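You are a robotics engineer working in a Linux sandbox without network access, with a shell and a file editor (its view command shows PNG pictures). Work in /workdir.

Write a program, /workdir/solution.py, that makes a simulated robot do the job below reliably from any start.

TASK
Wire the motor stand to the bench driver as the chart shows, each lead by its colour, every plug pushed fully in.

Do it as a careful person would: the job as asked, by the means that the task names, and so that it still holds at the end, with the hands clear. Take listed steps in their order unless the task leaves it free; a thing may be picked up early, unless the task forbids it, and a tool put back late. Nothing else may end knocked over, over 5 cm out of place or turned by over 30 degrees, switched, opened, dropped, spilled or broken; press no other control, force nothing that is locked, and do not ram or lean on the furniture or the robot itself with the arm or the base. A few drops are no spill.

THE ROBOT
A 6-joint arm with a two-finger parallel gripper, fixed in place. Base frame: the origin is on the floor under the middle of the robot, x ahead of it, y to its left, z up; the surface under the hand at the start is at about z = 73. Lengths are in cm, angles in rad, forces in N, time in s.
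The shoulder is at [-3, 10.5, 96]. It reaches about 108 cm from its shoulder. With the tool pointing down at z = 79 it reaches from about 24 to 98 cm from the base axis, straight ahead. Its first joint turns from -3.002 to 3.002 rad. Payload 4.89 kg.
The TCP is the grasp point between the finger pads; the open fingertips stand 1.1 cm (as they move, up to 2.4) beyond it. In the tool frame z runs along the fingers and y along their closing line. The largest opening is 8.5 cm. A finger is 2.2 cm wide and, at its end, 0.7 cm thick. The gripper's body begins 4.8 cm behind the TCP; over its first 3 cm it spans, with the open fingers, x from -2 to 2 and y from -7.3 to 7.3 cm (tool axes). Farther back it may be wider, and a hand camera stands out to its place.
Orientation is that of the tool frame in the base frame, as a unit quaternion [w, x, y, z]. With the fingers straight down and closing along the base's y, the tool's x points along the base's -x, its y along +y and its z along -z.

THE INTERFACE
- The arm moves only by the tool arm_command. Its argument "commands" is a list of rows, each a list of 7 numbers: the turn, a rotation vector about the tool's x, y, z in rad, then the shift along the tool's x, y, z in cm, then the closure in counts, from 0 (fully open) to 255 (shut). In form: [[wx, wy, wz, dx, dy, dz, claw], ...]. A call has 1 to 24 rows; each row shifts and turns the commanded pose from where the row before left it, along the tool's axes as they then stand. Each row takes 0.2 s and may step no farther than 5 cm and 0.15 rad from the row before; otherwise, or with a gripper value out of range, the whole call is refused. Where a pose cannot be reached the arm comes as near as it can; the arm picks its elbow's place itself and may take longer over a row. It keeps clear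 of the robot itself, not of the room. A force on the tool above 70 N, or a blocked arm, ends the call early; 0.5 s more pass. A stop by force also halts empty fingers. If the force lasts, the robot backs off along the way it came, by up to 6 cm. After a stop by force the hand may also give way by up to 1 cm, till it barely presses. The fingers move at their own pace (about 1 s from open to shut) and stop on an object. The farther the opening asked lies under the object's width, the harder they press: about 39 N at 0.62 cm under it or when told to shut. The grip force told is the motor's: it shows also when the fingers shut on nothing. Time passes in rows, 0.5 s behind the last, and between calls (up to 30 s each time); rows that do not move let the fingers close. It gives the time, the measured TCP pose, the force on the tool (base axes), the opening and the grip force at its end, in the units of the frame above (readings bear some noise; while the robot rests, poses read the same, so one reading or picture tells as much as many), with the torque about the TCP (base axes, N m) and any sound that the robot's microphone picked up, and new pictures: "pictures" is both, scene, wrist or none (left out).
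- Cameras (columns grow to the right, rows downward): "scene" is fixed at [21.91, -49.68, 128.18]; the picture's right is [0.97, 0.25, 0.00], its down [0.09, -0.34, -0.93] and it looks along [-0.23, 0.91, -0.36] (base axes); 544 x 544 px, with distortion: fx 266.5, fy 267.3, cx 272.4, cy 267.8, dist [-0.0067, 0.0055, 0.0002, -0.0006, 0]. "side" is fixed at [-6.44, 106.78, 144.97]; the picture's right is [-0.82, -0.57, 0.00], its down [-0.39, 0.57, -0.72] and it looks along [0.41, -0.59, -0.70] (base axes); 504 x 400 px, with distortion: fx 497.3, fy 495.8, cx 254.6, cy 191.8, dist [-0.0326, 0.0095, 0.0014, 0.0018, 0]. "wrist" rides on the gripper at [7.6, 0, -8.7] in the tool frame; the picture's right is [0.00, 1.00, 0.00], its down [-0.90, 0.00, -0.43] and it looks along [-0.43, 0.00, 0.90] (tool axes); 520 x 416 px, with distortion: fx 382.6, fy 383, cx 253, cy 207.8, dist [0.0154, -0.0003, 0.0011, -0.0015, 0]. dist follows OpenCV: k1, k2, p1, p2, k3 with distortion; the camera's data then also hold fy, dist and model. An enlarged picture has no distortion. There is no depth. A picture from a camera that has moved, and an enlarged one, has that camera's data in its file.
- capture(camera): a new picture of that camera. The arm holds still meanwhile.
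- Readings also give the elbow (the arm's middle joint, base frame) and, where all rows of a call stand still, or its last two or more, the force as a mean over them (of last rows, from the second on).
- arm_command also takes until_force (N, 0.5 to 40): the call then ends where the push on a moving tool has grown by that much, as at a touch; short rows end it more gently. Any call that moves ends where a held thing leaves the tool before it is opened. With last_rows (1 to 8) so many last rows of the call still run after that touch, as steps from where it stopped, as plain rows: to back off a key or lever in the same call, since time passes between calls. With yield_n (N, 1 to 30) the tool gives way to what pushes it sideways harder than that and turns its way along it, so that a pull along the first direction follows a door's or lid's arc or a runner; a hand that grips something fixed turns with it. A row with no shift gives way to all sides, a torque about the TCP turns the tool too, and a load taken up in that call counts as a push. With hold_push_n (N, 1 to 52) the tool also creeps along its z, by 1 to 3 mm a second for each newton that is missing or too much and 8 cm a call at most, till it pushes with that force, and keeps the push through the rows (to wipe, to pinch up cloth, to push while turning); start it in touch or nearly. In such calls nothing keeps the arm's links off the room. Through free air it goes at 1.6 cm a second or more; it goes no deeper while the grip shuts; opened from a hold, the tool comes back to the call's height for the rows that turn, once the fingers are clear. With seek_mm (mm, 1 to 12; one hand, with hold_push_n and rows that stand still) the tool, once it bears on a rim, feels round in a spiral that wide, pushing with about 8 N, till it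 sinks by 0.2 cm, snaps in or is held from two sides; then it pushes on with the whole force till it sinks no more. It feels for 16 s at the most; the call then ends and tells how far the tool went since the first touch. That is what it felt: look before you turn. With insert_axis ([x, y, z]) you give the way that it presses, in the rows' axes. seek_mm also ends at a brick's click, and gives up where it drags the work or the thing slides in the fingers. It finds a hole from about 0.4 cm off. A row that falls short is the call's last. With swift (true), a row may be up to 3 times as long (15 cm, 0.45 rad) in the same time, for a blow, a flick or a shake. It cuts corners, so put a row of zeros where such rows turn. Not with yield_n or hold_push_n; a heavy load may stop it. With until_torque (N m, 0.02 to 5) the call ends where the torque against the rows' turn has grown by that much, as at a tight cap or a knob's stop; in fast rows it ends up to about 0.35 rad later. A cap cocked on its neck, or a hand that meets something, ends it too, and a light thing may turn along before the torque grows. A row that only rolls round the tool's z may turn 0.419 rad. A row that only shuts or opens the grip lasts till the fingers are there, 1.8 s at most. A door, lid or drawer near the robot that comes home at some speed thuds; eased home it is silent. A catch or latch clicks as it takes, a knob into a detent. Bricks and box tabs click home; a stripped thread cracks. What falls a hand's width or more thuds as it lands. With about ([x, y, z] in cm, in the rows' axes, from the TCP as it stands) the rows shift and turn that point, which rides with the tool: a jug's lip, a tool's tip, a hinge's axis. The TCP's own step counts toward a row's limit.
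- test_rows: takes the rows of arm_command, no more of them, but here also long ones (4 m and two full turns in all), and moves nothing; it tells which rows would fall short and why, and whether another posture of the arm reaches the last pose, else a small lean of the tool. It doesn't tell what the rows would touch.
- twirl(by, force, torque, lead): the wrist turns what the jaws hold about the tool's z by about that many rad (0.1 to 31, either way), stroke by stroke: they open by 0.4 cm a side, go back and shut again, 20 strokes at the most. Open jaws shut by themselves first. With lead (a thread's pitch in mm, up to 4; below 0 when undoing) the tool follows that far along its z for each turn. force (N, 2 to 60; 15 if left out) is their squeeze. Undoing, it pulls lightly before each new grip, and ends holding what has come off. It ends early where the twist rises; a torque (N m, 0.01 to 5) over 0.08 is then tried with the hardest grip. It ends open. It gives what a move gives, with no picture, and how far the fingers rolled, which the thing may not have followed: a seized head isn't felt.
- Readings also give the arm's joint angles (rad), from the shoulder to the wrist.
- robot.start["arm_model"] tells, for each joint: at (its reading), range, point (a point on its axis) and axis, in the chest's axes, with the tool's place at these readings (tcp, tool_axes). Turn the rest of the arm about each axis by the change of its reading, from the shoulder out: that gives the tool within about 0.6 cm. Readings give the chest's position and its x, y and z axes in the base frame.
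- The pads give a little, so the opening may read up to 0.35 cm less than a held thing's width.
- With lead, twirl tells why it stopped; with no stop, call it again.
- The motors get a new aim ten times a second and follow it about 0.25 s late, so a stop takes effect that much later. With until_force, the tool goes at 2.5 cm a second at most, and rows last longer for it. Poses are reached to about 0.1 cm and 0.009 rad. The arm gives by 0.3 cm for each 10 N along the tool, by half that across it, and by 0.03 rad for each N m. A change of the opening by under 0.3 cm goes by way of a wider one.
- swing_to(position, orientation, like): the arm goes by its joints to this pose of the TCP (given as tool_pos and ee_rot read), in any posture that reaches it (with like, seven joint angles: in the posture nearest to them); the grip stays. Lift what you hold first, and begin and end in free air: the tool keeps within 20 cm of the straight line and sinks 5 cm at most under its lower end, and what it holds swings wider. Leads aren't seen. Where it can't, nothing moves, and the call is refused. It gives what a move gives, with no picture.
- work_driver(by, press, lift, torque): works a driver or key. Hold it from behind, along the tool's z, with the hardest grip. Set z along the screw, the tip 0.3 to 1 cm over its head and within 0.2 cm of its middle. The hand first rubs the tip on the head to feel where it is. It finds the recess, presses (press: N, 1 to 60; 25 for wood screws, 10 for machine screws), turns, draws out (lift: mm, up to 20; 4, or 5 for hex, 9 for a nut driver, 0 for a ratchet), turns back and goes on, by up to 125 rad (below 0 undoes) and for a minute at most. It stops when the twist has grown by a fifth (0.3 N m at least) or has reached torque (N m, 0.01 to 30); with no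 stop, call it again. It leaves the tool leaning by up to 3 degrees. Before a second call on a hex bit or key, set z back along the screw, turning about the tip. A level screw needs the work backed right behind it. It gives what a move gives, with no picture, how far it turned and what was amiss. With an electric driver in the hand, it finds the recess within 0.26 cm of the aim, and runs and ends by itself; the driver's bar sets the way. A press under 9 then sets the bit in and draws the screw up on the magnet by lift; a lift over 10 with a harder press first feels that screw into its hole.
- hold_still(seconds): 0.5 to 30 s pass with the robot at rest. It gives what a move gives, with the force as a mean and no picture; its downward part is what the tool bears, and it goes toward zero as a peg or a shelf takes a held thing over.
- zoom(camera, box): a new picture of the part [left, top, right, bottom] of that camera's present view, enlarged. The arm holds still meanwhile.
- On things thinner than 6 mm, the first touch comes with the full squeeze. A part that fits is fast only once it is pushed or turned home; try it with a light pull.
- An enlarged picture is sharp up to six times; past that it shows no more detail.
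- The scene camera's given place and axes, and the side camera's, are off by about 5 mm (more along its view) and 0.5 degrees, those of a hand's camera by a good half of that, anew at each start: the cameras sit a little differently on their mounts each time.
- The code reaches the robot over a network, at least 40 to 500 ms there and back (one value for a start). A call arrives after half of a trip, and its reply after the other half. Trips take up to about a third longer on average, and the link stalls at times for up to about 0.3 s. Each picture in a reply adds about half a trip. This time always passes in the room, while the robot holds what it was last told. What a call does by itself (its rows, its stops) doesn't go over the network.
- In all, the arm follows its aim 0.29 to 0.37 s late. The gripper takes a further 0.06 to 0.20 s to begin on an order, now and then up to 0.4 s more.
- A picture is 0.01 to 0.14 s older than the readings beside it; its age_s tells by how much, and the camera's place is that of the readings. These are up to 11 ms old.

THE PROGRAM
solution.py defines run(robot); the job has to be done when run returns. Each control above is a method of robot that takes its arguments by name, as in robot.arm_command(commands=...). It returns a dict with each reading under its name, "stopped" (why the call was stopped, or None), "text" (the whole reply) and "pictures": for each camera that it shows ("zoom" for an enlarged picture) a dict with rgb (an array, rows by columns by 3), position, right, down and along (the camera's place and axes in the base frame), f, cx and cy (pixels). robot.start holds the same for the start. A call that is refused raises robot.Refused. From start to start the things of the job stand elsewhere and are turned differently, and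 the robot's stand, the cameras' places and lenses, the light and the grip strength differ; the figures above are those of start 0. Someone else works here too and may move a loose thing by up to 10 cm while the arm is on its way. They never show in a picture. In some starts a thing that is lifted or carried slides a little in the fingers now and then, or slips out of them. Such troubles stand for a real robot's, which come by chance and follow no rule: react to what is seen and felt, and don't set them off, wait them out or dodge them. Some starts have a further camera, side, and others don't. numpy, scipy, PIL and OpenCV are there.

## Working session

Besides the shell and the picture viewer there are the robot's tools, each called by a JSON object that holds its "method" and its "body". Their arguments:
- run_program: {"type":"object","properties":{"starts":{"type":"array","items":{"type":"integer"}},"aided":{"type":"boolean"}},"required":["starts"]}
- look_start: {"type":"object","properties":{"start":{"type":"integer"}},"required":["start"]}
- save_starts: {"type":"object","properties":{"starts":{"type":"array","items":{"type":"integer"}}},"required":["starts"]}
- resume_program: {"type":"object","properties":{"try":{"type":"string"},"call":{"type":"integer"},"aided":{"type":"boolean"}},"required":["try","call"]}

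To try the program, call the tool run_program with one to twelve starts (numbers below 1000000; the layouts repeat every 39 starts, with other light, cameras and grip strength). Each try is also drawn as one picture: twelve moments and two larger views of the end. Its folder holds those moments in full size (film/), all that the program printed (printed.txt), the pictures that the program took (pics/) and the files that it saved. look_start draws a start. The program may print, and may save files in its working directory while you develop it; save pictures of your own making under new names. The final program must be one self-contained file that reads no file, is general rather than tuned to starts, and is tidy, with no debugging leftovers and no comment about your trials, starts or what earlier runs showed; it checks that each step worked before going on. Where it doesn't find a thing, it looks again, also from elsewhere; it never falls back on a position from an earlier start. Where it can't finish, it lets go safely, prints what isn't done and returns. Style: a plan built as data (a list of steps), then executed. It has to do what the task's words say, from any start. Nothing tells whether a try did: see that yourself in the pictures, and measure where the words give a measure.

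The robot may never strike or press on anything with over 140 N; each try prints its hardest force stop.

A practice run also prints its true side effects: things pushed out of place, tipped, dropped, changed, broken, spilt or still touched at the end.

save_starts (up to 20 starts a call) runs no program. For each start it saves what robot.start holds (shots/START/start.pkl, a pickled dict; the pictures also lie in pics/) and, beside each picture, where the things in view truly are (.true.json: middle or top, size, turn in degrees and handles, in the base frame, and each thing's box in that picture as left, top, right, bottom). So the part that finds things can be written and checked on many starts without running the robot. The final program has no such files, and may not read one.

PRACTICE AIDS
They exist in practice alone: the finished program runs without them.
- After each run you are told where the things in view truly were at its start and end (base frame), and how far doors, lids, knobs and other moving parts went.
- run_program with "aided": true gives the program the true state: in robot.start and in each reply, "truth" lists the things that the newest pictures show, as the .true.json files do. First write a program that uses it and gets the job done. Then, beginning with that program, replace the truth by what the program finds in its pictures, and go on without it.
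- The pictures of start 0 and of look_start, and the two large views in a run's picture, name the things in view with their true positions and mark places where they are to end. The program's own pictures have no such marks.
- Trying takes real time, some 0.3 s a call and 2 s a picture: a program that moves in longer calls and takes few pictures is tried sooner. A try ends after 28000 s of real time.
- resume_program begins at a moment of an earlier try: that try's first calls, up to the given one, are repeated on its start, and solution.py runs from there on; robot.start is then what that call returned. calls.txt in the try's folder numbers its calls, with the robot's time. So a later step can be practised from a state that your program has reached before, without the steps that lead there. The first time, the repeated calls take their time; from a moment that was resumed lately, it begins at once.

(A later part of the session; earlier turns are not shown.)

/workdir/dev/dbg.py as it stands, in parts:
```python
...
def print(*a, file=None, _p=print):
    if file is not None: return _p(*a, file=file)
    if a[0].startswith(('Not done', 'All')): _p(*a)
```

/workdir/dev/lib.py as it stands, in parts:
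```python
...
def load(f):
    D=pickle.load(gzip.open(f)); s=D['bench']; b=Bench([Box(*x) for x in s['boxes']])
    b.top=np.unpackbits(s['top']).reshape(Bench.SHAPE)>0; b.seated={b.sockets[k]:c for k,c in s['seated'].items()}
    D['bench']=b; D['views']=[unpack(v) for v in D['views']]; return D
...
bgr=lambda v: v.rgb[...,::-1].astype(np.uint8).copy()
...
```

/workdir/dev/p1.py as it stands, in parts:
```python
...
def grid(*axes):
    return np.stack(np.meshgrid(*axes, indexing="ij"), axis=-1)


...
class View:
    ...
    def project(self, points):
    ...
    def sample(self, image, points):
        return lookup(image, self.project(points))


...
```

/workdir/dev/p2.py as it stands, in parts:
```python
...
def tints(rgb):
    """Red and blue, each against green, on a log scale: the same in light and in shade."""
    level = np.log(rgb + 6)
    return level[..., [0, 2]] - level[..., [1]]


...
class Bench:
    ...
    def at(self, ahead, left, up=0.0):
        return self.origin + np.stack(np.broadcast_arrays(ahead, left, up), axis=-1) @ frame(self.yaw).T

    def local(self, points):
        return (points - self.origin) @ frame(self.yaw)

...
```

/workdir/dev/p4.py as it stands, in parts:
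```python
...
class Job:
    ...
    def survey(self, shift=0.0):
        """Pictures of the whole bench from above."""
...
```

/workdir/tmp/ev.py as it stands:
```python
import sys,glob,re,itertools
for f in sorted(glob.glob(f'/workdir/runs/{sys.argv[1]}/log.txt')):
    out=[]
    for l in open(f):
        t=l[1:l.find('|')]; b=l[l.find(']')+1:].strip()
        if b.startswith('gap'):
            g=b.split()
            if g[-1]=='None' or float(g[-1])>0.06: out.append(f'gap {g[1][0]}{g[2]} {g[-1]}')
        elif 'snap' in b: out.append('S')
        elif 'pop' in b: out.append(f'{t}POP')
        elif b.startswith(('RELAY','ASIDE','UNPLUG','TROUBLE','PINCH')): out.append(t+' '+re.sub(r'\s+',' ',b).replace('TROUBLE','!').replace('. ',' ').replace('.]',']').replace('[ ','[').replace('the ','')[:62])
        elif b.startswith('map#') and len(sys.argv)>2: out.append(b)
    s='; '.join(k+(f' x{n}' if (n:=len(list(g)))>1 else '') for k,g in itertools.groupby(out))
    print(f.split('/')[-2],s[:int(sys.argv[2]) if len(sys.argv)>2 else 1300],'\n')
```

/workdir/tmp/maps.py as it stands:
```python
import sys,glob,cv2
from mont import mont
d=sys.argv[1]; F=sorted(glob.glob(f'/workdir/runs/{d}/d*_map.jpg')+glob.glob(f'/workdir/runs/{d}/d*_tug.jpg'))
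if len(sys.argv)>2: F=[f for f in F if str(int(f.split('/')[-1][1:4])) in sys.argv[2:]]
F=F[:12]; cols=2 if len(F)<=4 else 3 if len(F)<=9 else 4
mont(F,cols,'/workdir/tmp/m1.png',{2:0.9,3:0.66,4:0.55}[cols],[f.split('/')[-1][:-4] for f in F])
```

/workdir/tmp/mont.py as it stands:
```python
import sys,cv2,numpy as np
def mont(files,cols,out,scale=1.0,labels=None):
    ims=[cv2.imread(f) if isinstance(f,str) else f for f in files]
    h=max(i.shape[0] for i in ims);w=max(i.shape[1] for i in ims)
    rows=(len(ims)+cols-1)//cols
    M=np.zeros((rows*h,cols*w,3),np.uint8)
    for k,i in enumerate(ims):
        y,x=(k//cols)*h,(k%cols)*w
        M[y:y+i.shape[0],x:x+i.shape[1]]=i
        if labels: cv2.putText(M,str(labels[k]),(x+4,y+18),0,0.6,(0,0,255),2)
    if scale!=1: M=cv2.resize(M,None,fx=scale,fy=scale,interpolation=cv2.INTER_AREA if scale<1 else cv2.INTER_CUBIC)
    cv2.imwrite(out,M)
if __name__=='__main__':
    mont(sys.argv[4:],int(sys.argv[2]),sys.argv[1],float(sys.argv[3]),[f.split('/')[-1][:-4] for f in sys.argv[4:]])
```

```bash
cd /workdir/tmp; python3 ev.py '018_*' | cut -c1-900; head -40 ../runs/018_start24/log.txt | cut -c1-200; python3 maps.py 018_start24
```

```text
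018_start1 56 RELAY green from [-2 21] landing [-15 -19] rest [-12 19] 0.7s; S x6; gap dV 0.34; S x2 

018_start15 52 RELAY grey from [-6 -27] landing [-9 15] rest [-6 -23] 1.6s; S x8 

018_start22 58 RELAY green from [-5 -25] landing [-15 19] rest [-15 -19] 0.9s; S x4; 439 RELAY yellow from [-2 -33] landing [-17 18] rest [-10 -20] 1.0; S x4 

018_start24 59 RELAY blue from [-10 -28] landing [-19 9] rest [-16 -29] 2.3s; 240 ! grey plug is not free; 293 ! grey plug is not where it was; 333 ! grey plug is not where it was; 386 ! grey plug is not where it was; 417 ! neither plug of grey lead can be gripped; 458 ! neither plug of grey lead can be gripped; 502 ! grey plug is not free; 542 ! grey plug is not where it was; 579 ! grey plug is not where it was; S x2; 841 RELAY yellow from [-14 -22] landing [-8 15] rest [-20 -21] 0.6; 951 RELAY yellow from [-20 -21] landing [-16 15] rest [-13 -23] 0.; 1048 RELAY yellow from [-13 -23] landing [-8 15] rest [-20 -21] 0.6; 1159 RELAY yellow from [-20 -21] landing [-16 16] rest [-13 -22] 1.; 1257 RELAY yellow from [-13 -22] landing [-8 15] rest [-20 -21] 0.7; 1358 RELAY yellow from [-19 -21] landing [-16 16] rest [-13 -22] 0.; 1458 RELAY yellow from [-13 -22] landing [-8 15] rest [-20 -21] 0

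018_start30 85 RELAY yellow from [-9 -27] landing [-14 10] rest [-3 -27] 0.5s; S x8 

018_start33 57 RELAY grey from [-1 -30] landing [-9 15] rest [-9 -23] 1.4s; 159 RELAY green from [-4 21] landing [-13 -17] rest [-10 21] 1.2s; S x4; 574 ! fingers shut to 0.29 cm; 603 ASIDE yellow [-13 7]; S x4 

018_start36 57 RELAY green from [-5 14] landing [-13 -22] rest [-18 16] 1.3s; 70 ! plug slipped out; 100 RELAY green from [-6 14] landing [-13 -22] rest [-18 16] 0.7s; 195 RELAY yellow from [-6 -31] landing [-8 -2] rest [-12 -40] 1.0s; S x2; gap dANGLE 0.15; 471 ! plug slipped out; 512 ! plug slipped out; 545 RELAY green from [-13 -9] landing [-9 -21] rest [-18 16] 1.4s; 556 ! plug slipped out; 592 RELAY green from [-13 -9] landing [-8 -21] rest [-17 16] 0.9s; S x6 

018_start6 S x4; gap dU 0.43; S x2; gap dV 0.42; S x2 

018_start7 49 RELAY grey from [-9 20] landing [-18 -18] rest [-8 19] 3.7s; S x4; 429 ! fingers land on something; 463 ! fingers land on something; 488 RELAY yellow from [-8 -33] landing [-10 19] rest [-18 -18] 0.7; S x4 

018_start8 51 RELAY green from [-1 -29] landing [-13 16] rest [-13 -22] 2.0s; S x3; 457 ! green plug does not go into stand A; S x5 

[22|21] cal [ -0.03  -3.14 -11.51] [-0.04  0.51  0.23] [array([44.56, 47.55, 77.01]), array([44.57, 67.03, 76.99])] 0.098
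[22|23] cal [ -0.03  -3.13 -11.51] [-0.04  0.52  0.23] [array([44.56, 47.55, 77.01]), array([44.57, 67.03, 77.  ])] 0.079
[36|89] map#1 grey[-26,-15]h grey[-26,-11]h gree[-7,19] gree[-7,-22]h yell[-13,-24] yell[-16,17] blue[-4,11]G blue[-10,-30]
[59|106]   fit#2 blue moved [ 0.04 -0.02 -0.16] z 0.54 yaw -1.69 pitch 0.00 score 0.69 truth-est [-0.   -0.1   0.06] tilt 90
[59|108] RELAY blue from [-10. -28.] landing [-19.   9.] rest [-16. -29.] 2.3s
[70|112]   seize [-0.01  0.1   0.06] z 75.43 lean 0.00 roll 0.00 yaw -1.69 open 2.10 width 1.21
[125|165]    stop [28.64 29.29 75.44] F [ 0.3  -0.94  3.04] w 1.21 stopped in row 13: the force on the tool changed by as much as was asked; the commanded pose now lies on the r []
[178|247] map#3 gree[-7,-22] gree[-7,19] yell[-14,-24] blue[-16,-31] blue[-20,9]
[198|273] map#4 grey[-26,-13]h gree[-7,-22] gree[-7,19] yell[-13,-24] blue[-16,-31] blue[-20,9]
[219|303] map#5 grey[-25,6] grey[-25,5] gree[-7,-22] gree[-7,19] yell[-13,-24] yell[-15,14]X blue[-16,-31] blue[-20,10]
[240|322]   fit#6 grey moved [ 0.37 -0.1   0.47] z 1.17 yaw 1.47 pitch 0.17 score 0.30 truth-est [15.88 -9.37 -0.46] tilt 90
[240|322] TROUBLE the grey plug is not free
[271|371] map#7 grey[-27,-14]h gree[-7,-22] gree[-7,19] yell[-13,-24] yell[-16,17] blue[-16,-31] blue[-20,10]
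[293|401] TROUBLE the grey plug is not where it was
[311|429] map#8 grey[-26,-22]h grey[-25,4]h gree[-7,19] gree[-7,-22] yell[-13,-24] yell[-16,17]X blue[-16,-31] blue[-20,10]
[333|448] TROUBLE the grey plug is not where it was
[365|505] map#9 grey[-25,8] grey[-25,-27] gree[-7,-22] gree[-7,19] yell[-13,-24] blue[-16,-31] blue[-20,9]
[386|525] TROUBLE the grey plug is not where it was
[417|575] map#10 gree[-7,-22] gree[-7,19] yell[-13,-24] yell[-15,14]X blue[-16,-31] blue[-20,9]
[417|575] TROUBLE neither plug of the grey lead can be gripped
[458|623] map#11 gree[-7,-22] gree[-7,19] yell[-13,-24] yell[-16,17]X blue[-16,-31] blue[-20,10]
[458|623] TROUBLE neither plug of the grey lead can be gripped
[482|650] map#12 grey[-25,2]h grey[-26,-21]h gree[-7,-22] gree[-7,19] yell[-14,-24] blue[-16,-31] blue[-20,9]
[502|674]   fit#13 grey moved [-0.16 -0.02 -0.38] z 0.32 yaw 1.68 pitch 0.20 score 0.27 truth-est [ 18.29 -13.22   0.41] tilt 90
[502|674] TROUBLE the grey plug is not free
[521|696] map#14 grey[-26,-22]h grey[-25,2]h gree[-7,-22] gree[-7,19] yell[-13,-24] blue[-16,-31] blue[-20,10]
[542|713] TROUBLE the grey plug is not where it was
[559|737] map#15 grey[-26,-20]h grey[-25,3]h gree[-7,-22] gree[-7,19] yell[-14,-24] yell[-16,17]X blue[-16,-31] blue[-20,10]
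[579|750] TROUBLE the grey plug is not where it was
[631|810] map#16 gree[-7,19] gree[-7,-22] yell[-13,-24] yell[-16,17]X blue[-16,-31] blue[-20,10]
[649|820]   fit#17 green moved [ 0.01  0.   -0.14] z 0.56 yaw 1.43 pitch -0.02 score 0.73 truth-est [ 0.02 -0.07  0.02] tilt 90
[659|826]   seize [0.02 0.06 0.06] z 75.43 lean 0.00 roll 0.00 yaw 1.43 open 2.10 width 1.18
[676|845]   fit#18 green moved [ 0.11  0.08 -0.07] z 6.81 yaw 0.00 pitch 0.04 score 0.70 truth-est [-0.06 -0.03  0.12] tilt 91
[685|859]    stop [42.72 63.53 78.97] F [-6.15  0.38 -0.36] w 1.18 stopped in row 3: it sank and bears again, or is held from two sides; the commanded pose is now the measured o ['heard: snap']
[688|862]    stop [42.77 63.53 78.97] F [-2.1 -0.4 -0.6] w 1.18 stopped in row 9: the force on the tool changed by as much as was asked; the commanded pose now lies on the ro []
[694|865]   pressed [ 0.43 -0.04]
[696|868]   fit#19 green moved [ 0.2   0.05 -0.  ] z 3.99 yaw -0.00 pitch 0.00 score 0.79 truth-est [-0.07 -0.08  0.01] tilt 89
[696|868]   gap driver W 0.0
[706|888] map#20 grey[-26,-20]h gree[-7,-20] yell[-13,-24] yell[-16,17]o blue[-16,-31] blue[-20,9]
[725|902]   fit#21 green moved [ 0.04 -0.01 -0.2 ] z 0.50 yaw -1.08 pitch -0.06 score 0.72 truth-est [-0.07 -0.02  0.16] tilt 86
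```

View /workdir/tmp/m1.png

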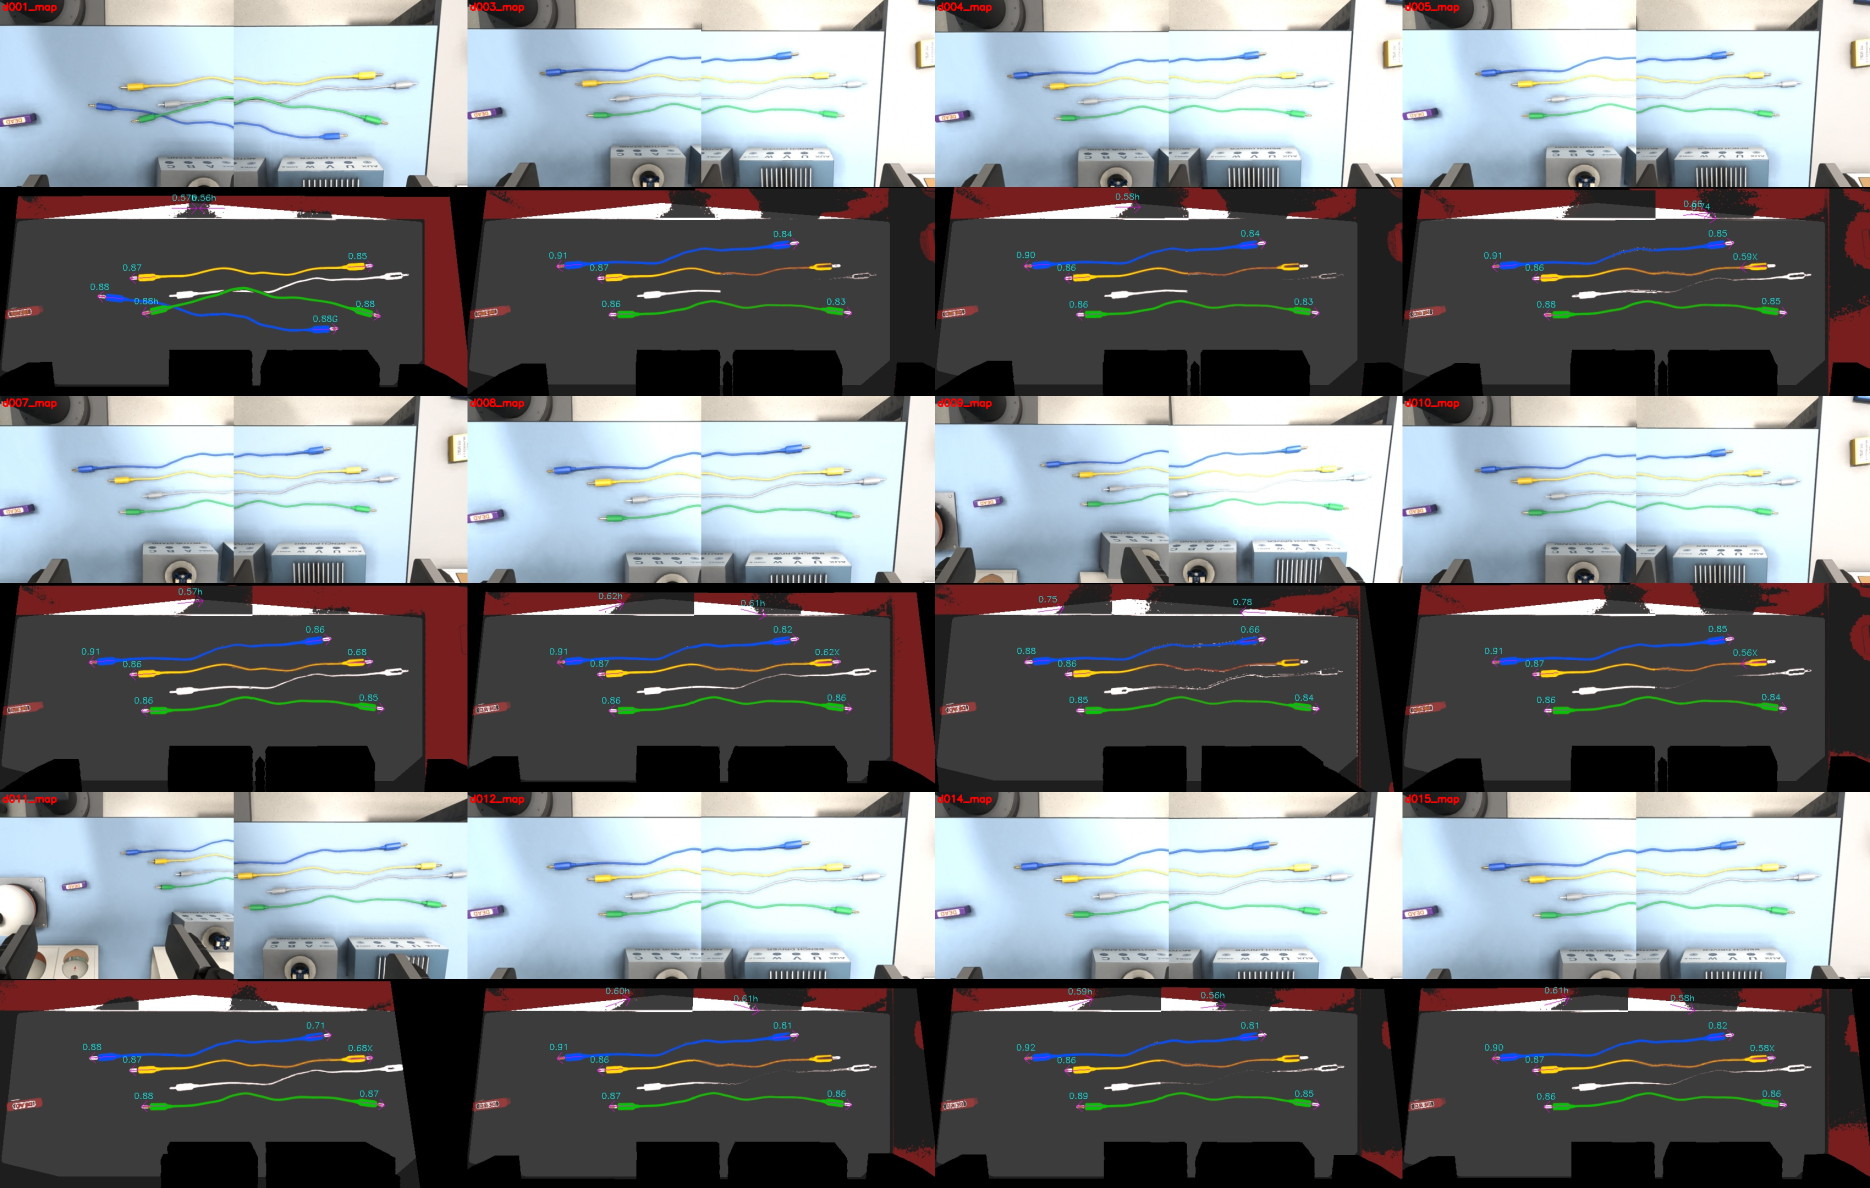

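```bash
cd /workdir/dev; cat > t13.py <<'E'
from lib import *
ims=[];lab=[]
for f in sys.argv[1:]:
    D=load(f'../runs/{f}.pkz'); b=D['bench']
    for v in D['views']:
        px=v.project(b.at(np.array([-5,-5,-5,-5.,-22]),np.array([-30,-15,0,20.,20])))
        print(f,b.local(v.position).round(0),'mean',v.rgb.mean((0,1)).round(),'clipped',(v.rgb>248).mean((0,1)).round(2))
        ims.append(bgr(v)); lab.append(f)
mont(ims,4,'../tmp/m1.png',0.85,lab)
E
python3 t13.py 018_start24/map001 018_start24/map003 018_start24/map009 018_start24/map011; ls ../runs/018_start24/pics | head -30; ls ../runs/018_start24/pics | wc -l; du -sh ../runs; df -h /workdir | tail -1
```

```text
018_start24/map001 [-15.   6.  50.] mean [203. 219. 221.] clipped [0.04 0.33 0.48]
018_start24/map001 [-15. -22.  50.] mean [166. 184. 198.] clipped [0.03 0.07 0.17]
018_start24/map003 [-15. -17.  50.] mean [168. 186. 198.] clipped [0.04 0.12 0.24]
018_start24/map003 [-15.  11.  50.] mean [222. 229. 228.] clipped [0.52 0.68 0.67]
018_start24/map009 [-15.  -3.  50.] mean [219. 224. 224.] clipped [0.61 0.68 0.66]
018_start24/map009 [-15. -31.  51.] mean [168. 184. 195.] clipped [0.04 0.08 0.24]
018_start24/map011 [-15. -38.  50.] mean [164. 177. 187.] clipped [0.04 0.05 0.2 ]
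018_start24/map011 [-15. -10.  50.] mean [186. 202. 207.] clipped [0.04 0.27 0.41]
000_scene.json
000_scene.png
000_side.json
000_side.png
000_wrist.json
000_wrist.png
004_wrist.json
004_wrist.png
007_wrist.json
007_wrist.png
009_wrist.json
009_wrist.png
012_wrist.json
012_wrist.png
014_wrist.json
014_wrist.png
017_wrist.json
017_wrist.png
021_zoom.json
021_zoom.png
023_zoom.json
023_zoom.png
026_zoom.json
026_zoom.png
028_zoom.json
028_zoom.png
049_zoom.json
049_zoom.png
051_zoom.json
051_zoom.png
696
1.6G	../runs
/dev/vda        252G  3.1G   79G   4% /
```

View /workdir/tmp/m1.png

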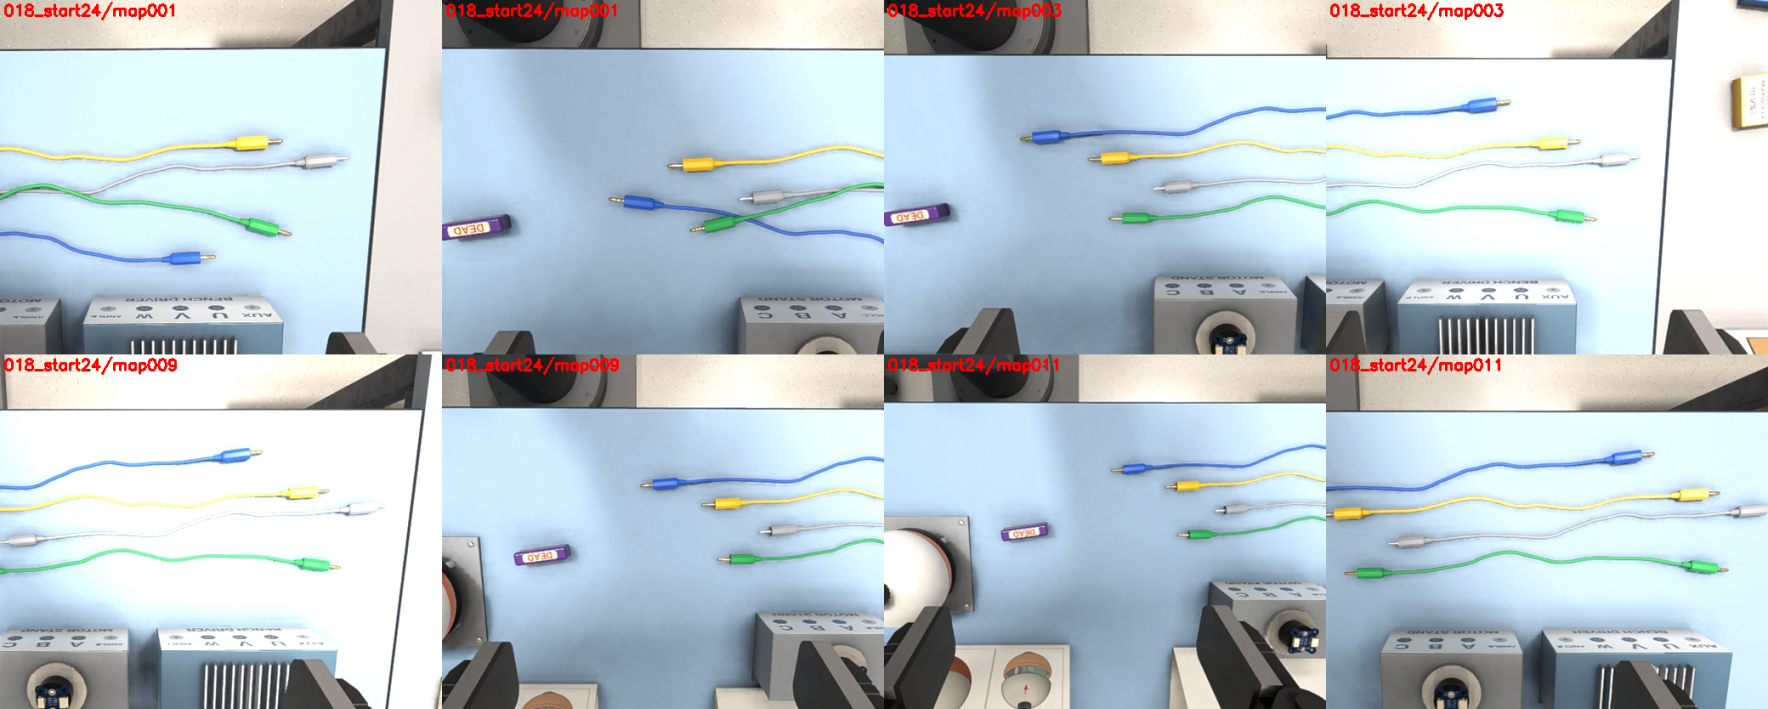

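```bash
cd /workdir/dev; cat > t14.py <<'E'
from lib import *
import collections
for run in sys.argv[1:]:
  R=collections.defaultdict(list)
  for f in sorted(glob.glob(f'../runs/{run}/map*.pkz'))[:45]:
    D=load(f); b=D['bench']
    for v in D['views']:
        P=b.at(*grid(np.linspace(-23,-21,5),np.linspace(-14,-8,5)).transpose(2,0,1))
        R[int(round(b.local(v.position)[1]))].append(int(np.median(v.sample(v.rgb,P)[...,0])))
  print(run)
  for k in sorted(R): print(' ',k,R[k][:24])
E
python3 t14.py 018_start24 018_start36 018_start7
```

```text
018_start24
  -38 [231, 219, 231]
  -31 [239, 242, 226, 245, 242, 254, 248, 228, 231, 254, 251, 231, 230]
  -22 [228, 254, 254, 254, 254, 253, 249, 254, 236, 236, 244, 239, 252, 242, 254, 254, 250, 254, 242, 247, 235]
  -17 [236, 245, 254, 248, 237, 237, 233, 245]
  -10 [231, 242, 240]
  -3 [254, 241, 239, 227, 254, 245, 221, 244, 230, 250, 240, 254, 235]
  6 [0, 0, 0, 0, 0, 0, 0, 0, 0, 0, 0, 0, 0, 0, 0, 0, 0, 0, 0, 0, 0]
  11 [0, 0, 0, 0, 0, 0, 0, 0]
018_start36
  -22 [162, 160, 178, 156, 161, 166, 171, 169, 165, 159, 163, 168, 153, 159, 161]
  1 [0, 0, 0, 0, 0, 0, 0, 0, 0, 0, 0, 0, 0, 0]
  3 [0]
018_start7
  -22 [167, 170, 177, 172, 169, 165, 179, 175, 163, 189, 170, 180]
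  6 [0, 0, 0, 0, 0, 0, 0, 0, 0, 0, 0]
  7 [0]
```

```bash
cd /workdir/runs; f() { echo "== $1"; awk -F'[[|]' -v a=$2 -v b=$3 '$2>=a && $2<=b' $1/log.txt | sed -e 's/stopped in row/row/; s/the force on the tool changed by as much as was asked.*r[a-z]* \[/force [/; s/; the commanded pose.*\[/ [/' | cut -c1-190; }; f 018_start36 50 125; f 018_start36 440 610; f 018_start33 545 640; f 018_start7 395 470;  f 018_start8 380 460
```

```text
== 018_start36
[57|104]   fit#2 green moved [ 0.01  0.01 -0.2 ] z 0.50 yaw 1.32 pitch -0.00 score 0.74 truth-est [-0.08 -0.03  0.07] tilt 90
[57|105] RELAY green from [-5. 14.] landing [-13. -22.] rest [-18.  16.] 1.3s
[66|108]    stop [49.25 82.46 75.76] F [-0.4  -0.38  1.92] w 2.11 row 13: force []
[67|109]   seize [ 0.08  0.02 -0.03] z 75.76 lean 0.20 roll -0.14 yaw 1.32 open 2.10 width 1.25
[70|111]    stop [49.17 82.46 79.33] F [ 0.57  0.45 -0.08] w 0.0 row 5: the held thing left the tool []
[70|111] TROUBLE the plug slipped out
[82|126] map#3 grey[4,-29] grey[-8,9]h gree[2,-22]G gree[-5,17] yell[-6,-33] yell[-3,8]G blue[-22,21] blue[-19,-21]
[100|135]   fit#4 green moved [ 0.04  0.01 -0.22] z 0.48 yaw 1.31 pitch -0.00 score 0.74 truth-est [-0.07 -0.02  0.09] tilt 90
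[100|136] RELAY green from [-6. 14.] landing [-13. -22.] rest [-18.  16.] 0.7s
[110|140]   seize [ 0.01 -0.03 -0.05] z 75.74 lean 0.20 roll -0.14 yaw 1.31 open 2.10 width 1.26
== 018_start36
[443|653] map#16 gree[-20,24]o gree[-15,-9]h yell[-12,-38] yell[-7,1]h blue[-22,20]h blue[-19,-21]
[460|666]   fit#17 green moved [-0.03  0.01 -0.11] z 0.59 yaw 1.29 pitch -0.01 score 0.70 truth-est [-0.08 -0.02 -0.02] tilt 90
[470|673]   seize [ 0.08 -0.02  0.08] z 76.14 lean 0.12 roll 0.00 yaw 1.29 open 2.10 width 1.17
[471|675]    stop [34.4  89.56 76.86] F [ 0.6 -0.5 -0.8] w 0.02 row 2: the held thing left the tool []
[471|675] TROUBLE the plug slipped out
[484|693] map#18 gree[-20,24]o gree[-15,-9]h yell[-12,-38] yell[-7,1]h blue[-22,21]h blue[-19,-20]
[500|704]   fit#19 green moved [-0.05  0.01 -0.1 ] z 0.60 yaw 1.31 pitch -0.00 score 0.70 truth-est [-0.03 -0.05 -0.03] tilt 90
[510|711]   seize [ 0.02 -0.05  0.03] z 76.09 lean 0.12 roll 0.00 yaw 1.31 open 2.10 width 1.18
[512|713]    stop [34.38 89.63 76.92] F [-0.5 -0.8 -0.3] w 0.0 row 2: the held thing left the tool []
[512|713] TROUBLE the plug slipped out
[525|730] map#20 gree[-19,24]o gree[-15,-9]h yell[-12,-38] yell[-7,1]h blue[-22,21]h blue[-19,-20]
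[545|742]   fit#21 green moved [ 0.    0.01 -0.1 ] z 0.60 yaw -2.87 pitch 0.03 score 0.73 truth-est [-0.1   0.01  0.1 ] tilt 92
[545|744] RELAY green from [-13.  -9.] landing [ -9. -21.] rest [-18.  16.] 1.4s
[553|751]    stop [41.33 59.45 76.03] F [ 1.01 -1.66  3.53] w 2.17 row 13: force []
[555|753]   seize [ 0.13 -0.04  0.23] z 76.17 lean 0.00 roll 0.00 yaw 3.42 open 2.10 width 1.12
[556|756]    stop [41.32 59.48 77.36] F [-0.4 -0.3  0.4] w 0.01 row 2: the held thing left the tool []
[556|756] TROUBLE the plug slipped out
[573|774] map#22 gree[-20,24]n gree[-15,-10]h yell[-13,-38] yell[-7,2]h blue[-22,21]h blue[-19,-20]
[592|786]   fit#23 green moved [-0.09 -0.02  0.21] z 0.91 yaw -2.74 pitch 0.11 score 0.75 truth-est [-0.07  0.03  0.05] tilt 97
[592|787] RELAY green from [-13.  -9.] landing [ -8. -21.] rest [-17.  16.] 0.9s
[600|794]    stop [41.18 59.25 76.  ] F [0.81 0.67 3.84] w 2.22 row 12: force []
[602|797]   seize [-0.08 -0.03  0.13] z 76.07 lean 0.00 roll 0.00 yaw 3.54 open 2.10 width 1.26
== 018_start33
[546|703] map#21 yell[-15,-32] yell[-13,9]oh blue[-17,15] blue[-16,-26]h
[560|714]   fit#22 yellow moved [ 0.03 -0.01 -0.09] z 0.61 yaw 1.48 pitch -0.00 score 0.74 truth-est [ 0.05 -0.06 -0.01] tilt 90
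[568|721]    stop [41.55 60.15 76.53] F [ 0.6 -0.7  1.4] w 2.11 row 10: force []
[570|725]    stop [41.54 60.25 76.19] F [ 3.58 -0.82  1.63] w 2.11 row 7: force []
[574|733] TROUBLE the fingers shut to 0.29 cm
[574|733]   seize [0.43 0.03 0.68] z 76.60 lean 0.00 roll 0.00 yaw 1.48 open 2.10 width 0.29
[589|751] map#23 yell[-15,-32] yell[-13,9]h blue[-16,-26]h blue[-17,15]
[603|763]   fit#24 yellow moved [-0.05 -0.02 -0.06] z 0.64 yaw 1.55 pitch -0.01 score 0.73 truth-est [ 0.01 -0.04 -0.04] tilt 90
[603|763] ASIDE yellow [-13.   7.]
[614|772]   seize [-0.01  0.12 -0.02] z 75.90 lean 0.00 roll 0.00 yaw 1.55 open 2.10 width 1.19
[627|791]   put at [-10.  11.]
[637|802] map#25 yell[-14,-28]oh yell[-9,12] blue[-17,15] blue[-16,-26]oh
== 018_start7
[397|578]   pressed [ 0.31 -0.23]
[399|581]   fit#18 green moved [ 0.24  0.02 -0.  ] z 3.99 yaw 0.00 pitch 0.01 score 0.81 truth-est [-0.03 -0.07  0.04] tilt 90
[399|581]   gap stand A -0.04
[407|596] map#19 yell[-8,-35] yell[-9,6]h blue[-14,-34] blue[-17,7]
[420|607]   fit#20 yellow moved [ 0.03 -0.01 -0.11] z 0.59 yaw 1.55 pitch 0.01 score 0.67 truth-est [0.04 0.01 0.04] tilt 90
[426|613]    stop [36.07 57.81 76.81] F [ 0.6 -0.3  1.7] w 2.2 row 5: force []
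[428|615]    stop [35.93 57.81 76.79] F [1.1 0.3 2.4] w 2.2 row 3: force []
[429|618]    stop [35.93 57.7  76.7 ] F [ 2.8 -0.4  2.8] w 2.2 row 4: force []
[429|618] TROUBLE the fingers land on something
[429|618]   seize [-0.05  0.09  1.36] z 76.70 lean 0.00 roll 0.00 yaw 1.55 open 2.10 width 2.20
[441|633] map#21 yell[-8,-35] yell[-9,6]h blue[-14,-34] blue[-17,7]
[454|644]   fit#22 yellow moved [ 0.36 -0.01 -0.22] z 0.48 yaw 1.55 pitch -0.01 score 0.70 truth-est [-0.11 -0.01  0.14] tilt 90
[460|650]    stop [36.03 57.61 76.66] F [0.2 0.4 2.5] w 2.18 row 6: force []
[462|652]    stop [36.04 57.66 76.5 ] F [2.9 0.7 1.8] w 2.18 row 5: force []
[463|655]    stop [36.05 57.71 76.51] F [ 2.  -0.4  2.7] w 2.18 row 4: force []
[463|655] TROUBLE the fingers land on something
[463|655]   seize [0.08 0.05 1.17] z 76.51 lean 0.00 roll 0.00 yaw 1.55 open 2.10 width 2.18
== 018_start8
[405|589]   fit#18 green moved [-0.25 -0.    0.11] z 7.33 yaw 0.00 pitch 0.05 score 0.56 truth-est [ 0.08 -0.04  0.1 ] tilt 123
[431|627]   fit#19 green moved [-0.03 -0.    0.12] z 7.38 yaw -0.00 pitch 0.09 score 0.60 truth-est [ 0.14 -0.07 -0.02] tilt 121
[457|667] TROUBLE the green plug does not go into stand A
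```

```bash
cd /workdir/runs; f() { echo "== $1"; awk -F'[[|]' -v a=$2 -v b=$3 '$2>=a && $2<=b' $1/log.txt | sed -e 's/stopped in row/row/; s/the force on the tool changed by as much as was asked.*r[a-z]* \[/force [/; s/; the commanded pose.*\[/ [/' | cut -c1-190; }; f 018_start8 320 530; cd ../tmp; python3 - <<'E'
from mont import mont
import cv2,glob
R='/workdir/runs/018_start'
g=lambda s,n: cv2.imread(glob.glob(f'{R}{s}/d{n:03d}_*.jpg')[0])
import numpy as np
L=[(36,17),(36,21),(33,22),(7,20),(8,16)]
ims=[g(*x) for x in L]+[np.hstack([g(8,17),g(8,18)])]
mont(ims,2,'m1.png',0.8,[str(x) for x in L]+['8,17-18'])
E
```

```text
== 018_start8
[321|436]    stop [42.82 63.49 78.81] F [-6.59  0.18  1.39] w 1.19 row 3: it sank and bears again, or is held from two sides ['heard: snap']
[324|440]    stop [42.87 63.5  78.76] F [-0.5  0.1 -0.9] w 1.19 row 8: force []
[328|446]   pressed [0.23 0.03]
[330|450]   fit#14 green moved [0.26 0.02 0.  ] z 4.01 yaw 0.00 pitch 0.00 score 0.82 truth-est [-0.07 -0.03 -0.02] tilt 90
[330|450]   gap driver W -0.06
[339|474] map#15 gree[-13,-20] yell[-16,24] yell[-16,-17]h blue[-21,-30] blue[-20,11]
[353|489]   fit#16 green moved [ 0.   -0.01 -0.12] z 0.58 yaw -1.12 pitch -0.02 score 0.73 truth-est [-0.   -0.01 -0.01] tilt 89
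[361|494]    stop [31.01 39.81 75.41] F [ 0.04 -0.24  2.29] w 2.12 row 12: force []
[362|496]   seize [0.04 0.08 0.05] z 75.43 lean 0.00 roll 0.00 yaw -1.12 open 2.10 width 1.20
[378|536]   fit#17 green moved [-0.03  0.04  0.2 ] z 7.14 yaw 0.00 pitch 0.05 score 0.51 truth-est [-0.15 -0.08  0.19] tilt 119
[405|589]   fit#18 green moved [-0.25 -0.    0.11] z 7.33 yaw 0.00 pitch 0.05 score 0.56 truth-est [ 0.08 -0.04  0.1 ] tilt 123
[431|627]   fit#19 green moved [-0.03 -0.    0.12] z 7.38 yaw -0.00 pitch 0.09 score 0.60 truth-est [ 0.14 -0.07 -0.02] tilt 121
[457|667] TROUBLE the green plug does not go into stand A
[467|683]    stop [31.01 39.7  76.16] F [-1.  -1.2  1.8] w 1.2 row 10: force []
[481|698] map#20 gree[-13,-20] yell[-16,24] yell[-16,-17]h blue[-21,-30] blue[-20,11]
[494|708]   fit#21 green moved [ 0.03 -0.01 -0.13] z 0.57 yaw -1.04 pitch -0.01 score 0.74 truth-est [-0.06 -0.05  0.01] tilt 90
[502|712]    stop [31.17 39.66 75.4 ] F [-0.1  0.4  0.1] w 2.11 row 12: force []
[503|713]   seize [0.13 0.09 0.04] z 75.42 lean 0.00 roll 0.00 yaw -1.04 open 2.10 width 1.20
[519|744]   fit#22 green moved [-0.02  0.03  0.07] z 7.15 yaw -0.00 pitch 0.00 score 0.73 truth-est [-0.04 -0.07 -0.06] tilt 91
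[529|758]    stop [42.7  49.26 78.87] F [-5.87  0.22  1.55] w 1.2 row 3: it sank and bears again, or is held from two sides ['heard: snap']
```

View /workdir/tmp/m1.png

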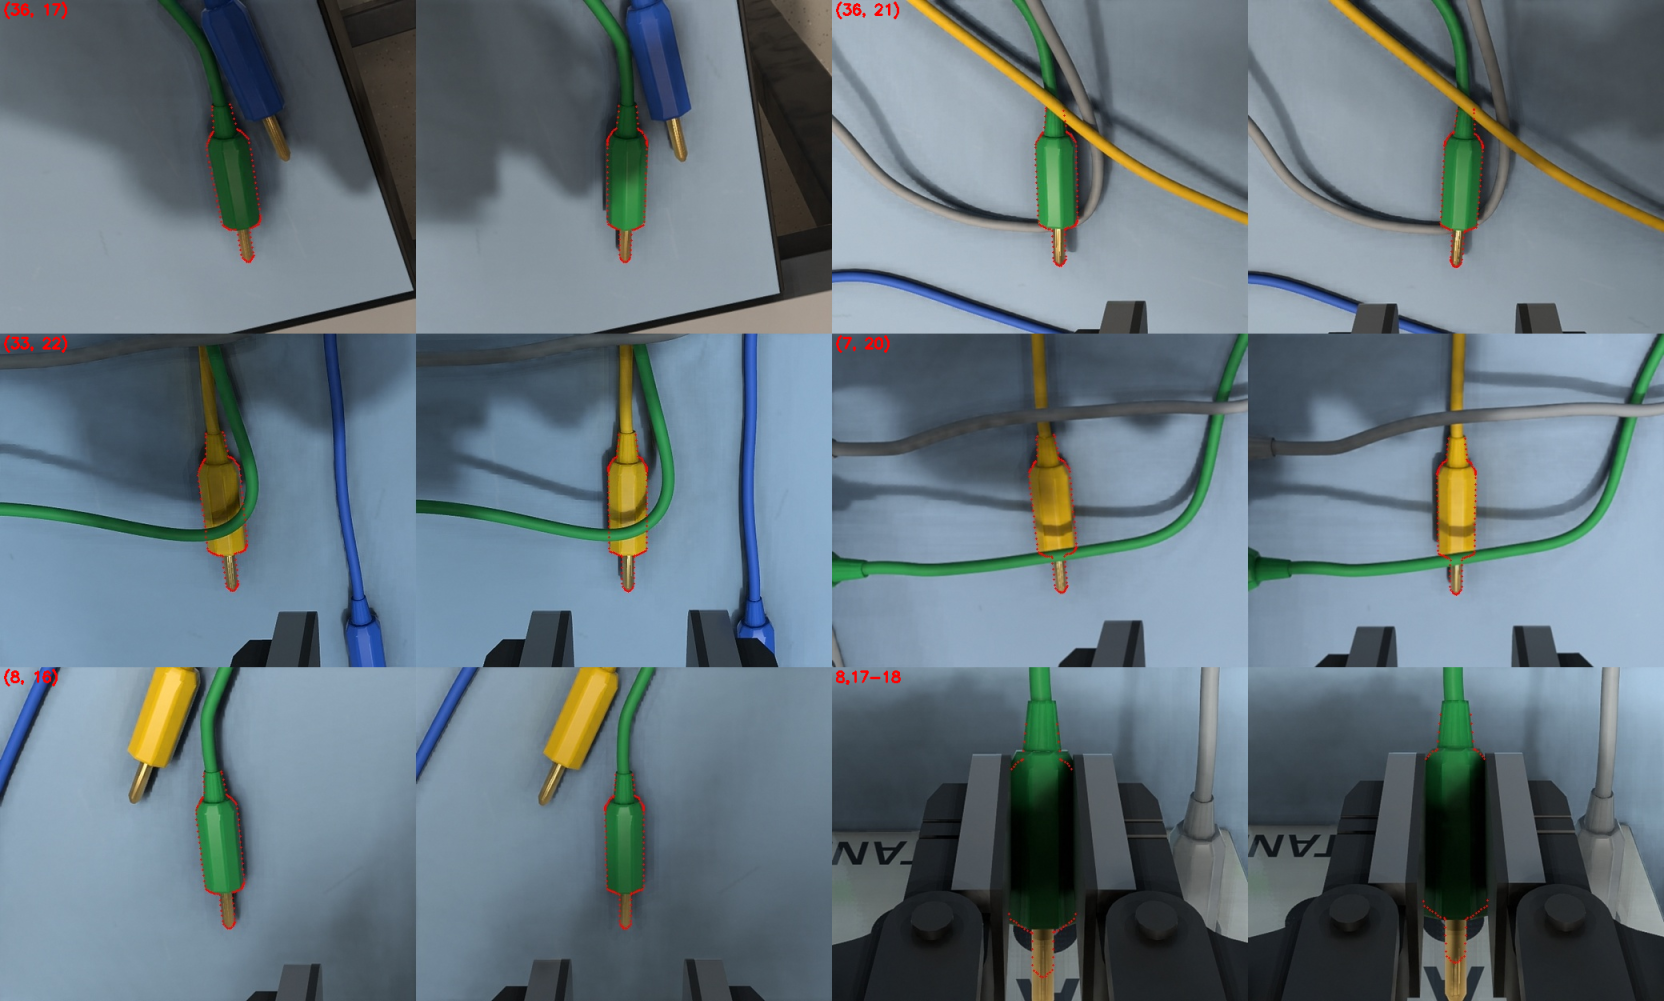

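```bash
cd /workdir/dev; cat > t15.py <<'E'
from lib import *
seen={}
for f in sorted(glob.glob('../runs/01[3-8]*/map001.pkz')+glob.glob('../runs/013*/survey.pkz')):
    k=int(f.split('start')[1].split('/')[0])
    if k in seen: continue
    D=load(f); b=D['bench']; out=[]
    for v in D['views']:
        P=b.at(*grid(np.linspace(-20,-3,30),np.linspace(-35,22,60)).transpose(2,0,1)); S=v.sample(v.rgb,P).reshape(-1,3); S=S[S.min(1)>5]
        out.append(np.median(S,0)); out.append(tints(np.median(S,0))*100)
    seen[k]=np.concatenate(out)
for k in sorted(seen,key=lambda k:seen[k][1]): print(k,seen[k].round().astype(int))
E
python3 t15.py; ls ../shots | wc -l; ls ../shots/0 ../shots/0/pics
```

```text
9 [141 153 163  -8   6 134 147 156  -9   6]
15 [144 160 166 -10   4 128 144 150 -11   4]
8 [138 160 179 -14  11 131 151 168 -14  10]
33 [130 161 188 -21  15 121 151 174 -21  14]
1 [135 162 188 -18  15 105 128 148 -19  14]
5 [147 163 185 -10  12 108 120 142 -10  16]
29 [145 165 178 -12   7 129 148 159 -13   7]
36 [153 167 177  -8   6 129 142 151  -9   6]
12 [150 169 190 -12  11 122 138 154 -12  11]
6 [149 170 179 -13   5 127 145 153 -13   5]
7 [151 174 196 -14  12 129 149 167 -14  11]
20 [141 177 202 -21  13 121 153 174 -22  12]
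2 [166 182 190  -9   4 129 145 153 -11   5]
16 [163 186 195 -13   5 130 150 158 -14   5]
30 [170 201 231 -16  14 122 147 170 -18  14]
22 [178 203 224 -13   9 155 176 192 -12   9]
0 [180 204 235 -12  14 106 127 151 -17  17]
24 [220 248 254 -12   3 167 190 212 -13  10]
39
../shots/0:
pics
start.pkl

../shots/0/pics:
000_scene.json
000_scene.png
000_scene.true.json
000_side.json
000_side.png
000_side.true.json
000_wrist.json
000_wrist.png
000_wrist.true.json
```

```bash
cd /workdir/dev; cat > t16.py <<'E'
from lib import *
D=load('../runs/018_start24/map009.pkz'); b=D['bench']; v=D['views'][0]
for t in v.truth:
    if 'plug' in t['name']:
        c=np.array(t['centre']); p=v.project(c)
        if 0<p[0]<520 and b.local(c)[1]>0:
            x,y=p.round().astype(int); print(t['name']); x-=8
            for ch in range(3): print('  ',v.rgb[y-10:y+11,x,ch].astype(int))
            print('  cable'); x-=70
            for ch in range(3): print('  ',v.rgb[y-5:y+16,x,ch].astype(int))
cv2.imwrite('../tmp/m1.png',cv2.resize(bgr(v)[40:330,150:],None,fx=3,fy=3,interpolation=cv2.INTER_CUBIC))
E
python3 t16.py
```

```text
green plug
   [235 227 221 174 122  97  95 107 151 162 156 150 129 102  80  94  94 118 197 236 238]
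   [255 253 255 241 234 244 251 246 255 255 255 255 255 248 229 221 182 167 227 255 255]
   [255 255 255 218 172 151 149 154 189 195 189 186 170 147 127 137 134 157 234 255 255]
  cable
   [252 253 253 255 255 254 255 255 254 255 255 255 255 255 255 255 255 255 255 255 255]
   [255 255 254 255 255 254 255 255 254 255 255 255 255 254 254 255 254 255 255 255 255]
   [255 255 254 255 254 254 255 255 255 255 255 255 255 255 254 254 254 255 255 255 255]
grey plug
   [243 240 235 234 231 217 250 255 255 255 255 255 254 255 255 249 228 228 165 157 220]
   [255 255 255 255 252 232 255 255 254 254 254 254 253 255 255 252 232 234 176 174 242]
   [255 255 254 255 255 238 255 255 254 254 254 255 253 254 255 252 234 239 187 189 253]
  cable
   [248 251 254 253 253 253 254 254 252 249 248 228 254 255 241 200 230 244 251 253 255]
   [255 255 255 254 254 253 254 255 255 254 255 236 255 255 248 214 247 255 255 254 255]
   [255 255 255 255 254 253 255 255 255 255 255 240 255 255 253 222 254 255 255 254 255]
yellow plug
   [247 247 243 244 255 252 254 251 253 255 255 255 255 255 253 255 255 240 152 195 240]
   [254 255 254 253 255 253 254 252 254 255 255 255 255 255 253 252 252 228 148 205 255]
   [254 255 253 240 219 176 160 168 199 231 245 246 230 191 139 108 112 130 108 202 255]
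  cable
   [255 255 255 255 255 255 255 255 250 255 253 245 230 249 253 255 254 254 255 255 255]
   [255 255 255 255 255 255 255 255 251 255 252 247 237 255 255 255 253 254 255 255 254]
   [255 255 255 255 255 254 245 231 199 191 180 192 215 254 255 255 253 253 255 255 255]
blue plug
   [245 240 236 237 165  93  91  93 144 197 202 204 204 141  83  74  80  84  79 114 204]
   [254 254 254 255 208 153 161 162 202 242 240 242 248 196 147 141 142 132 110 136 225]
   [254 254 255 255 253 226 245 237 254 255 255 255 255 255 236 246 250 228 176 172 243]
  cable
   [255 255 255 255 255 255 255 254 253 255 253 252 247 164 126 138 106 132 207 239 248]
   [255 255 254 255 254 255 255 254 253 255 254 255 255 200 178 195 156 168 231 255 255]
   [255 255 254 255 255 255 255 253 253 255 254 255 255 239 237 255 227 223 255 255 255]
```

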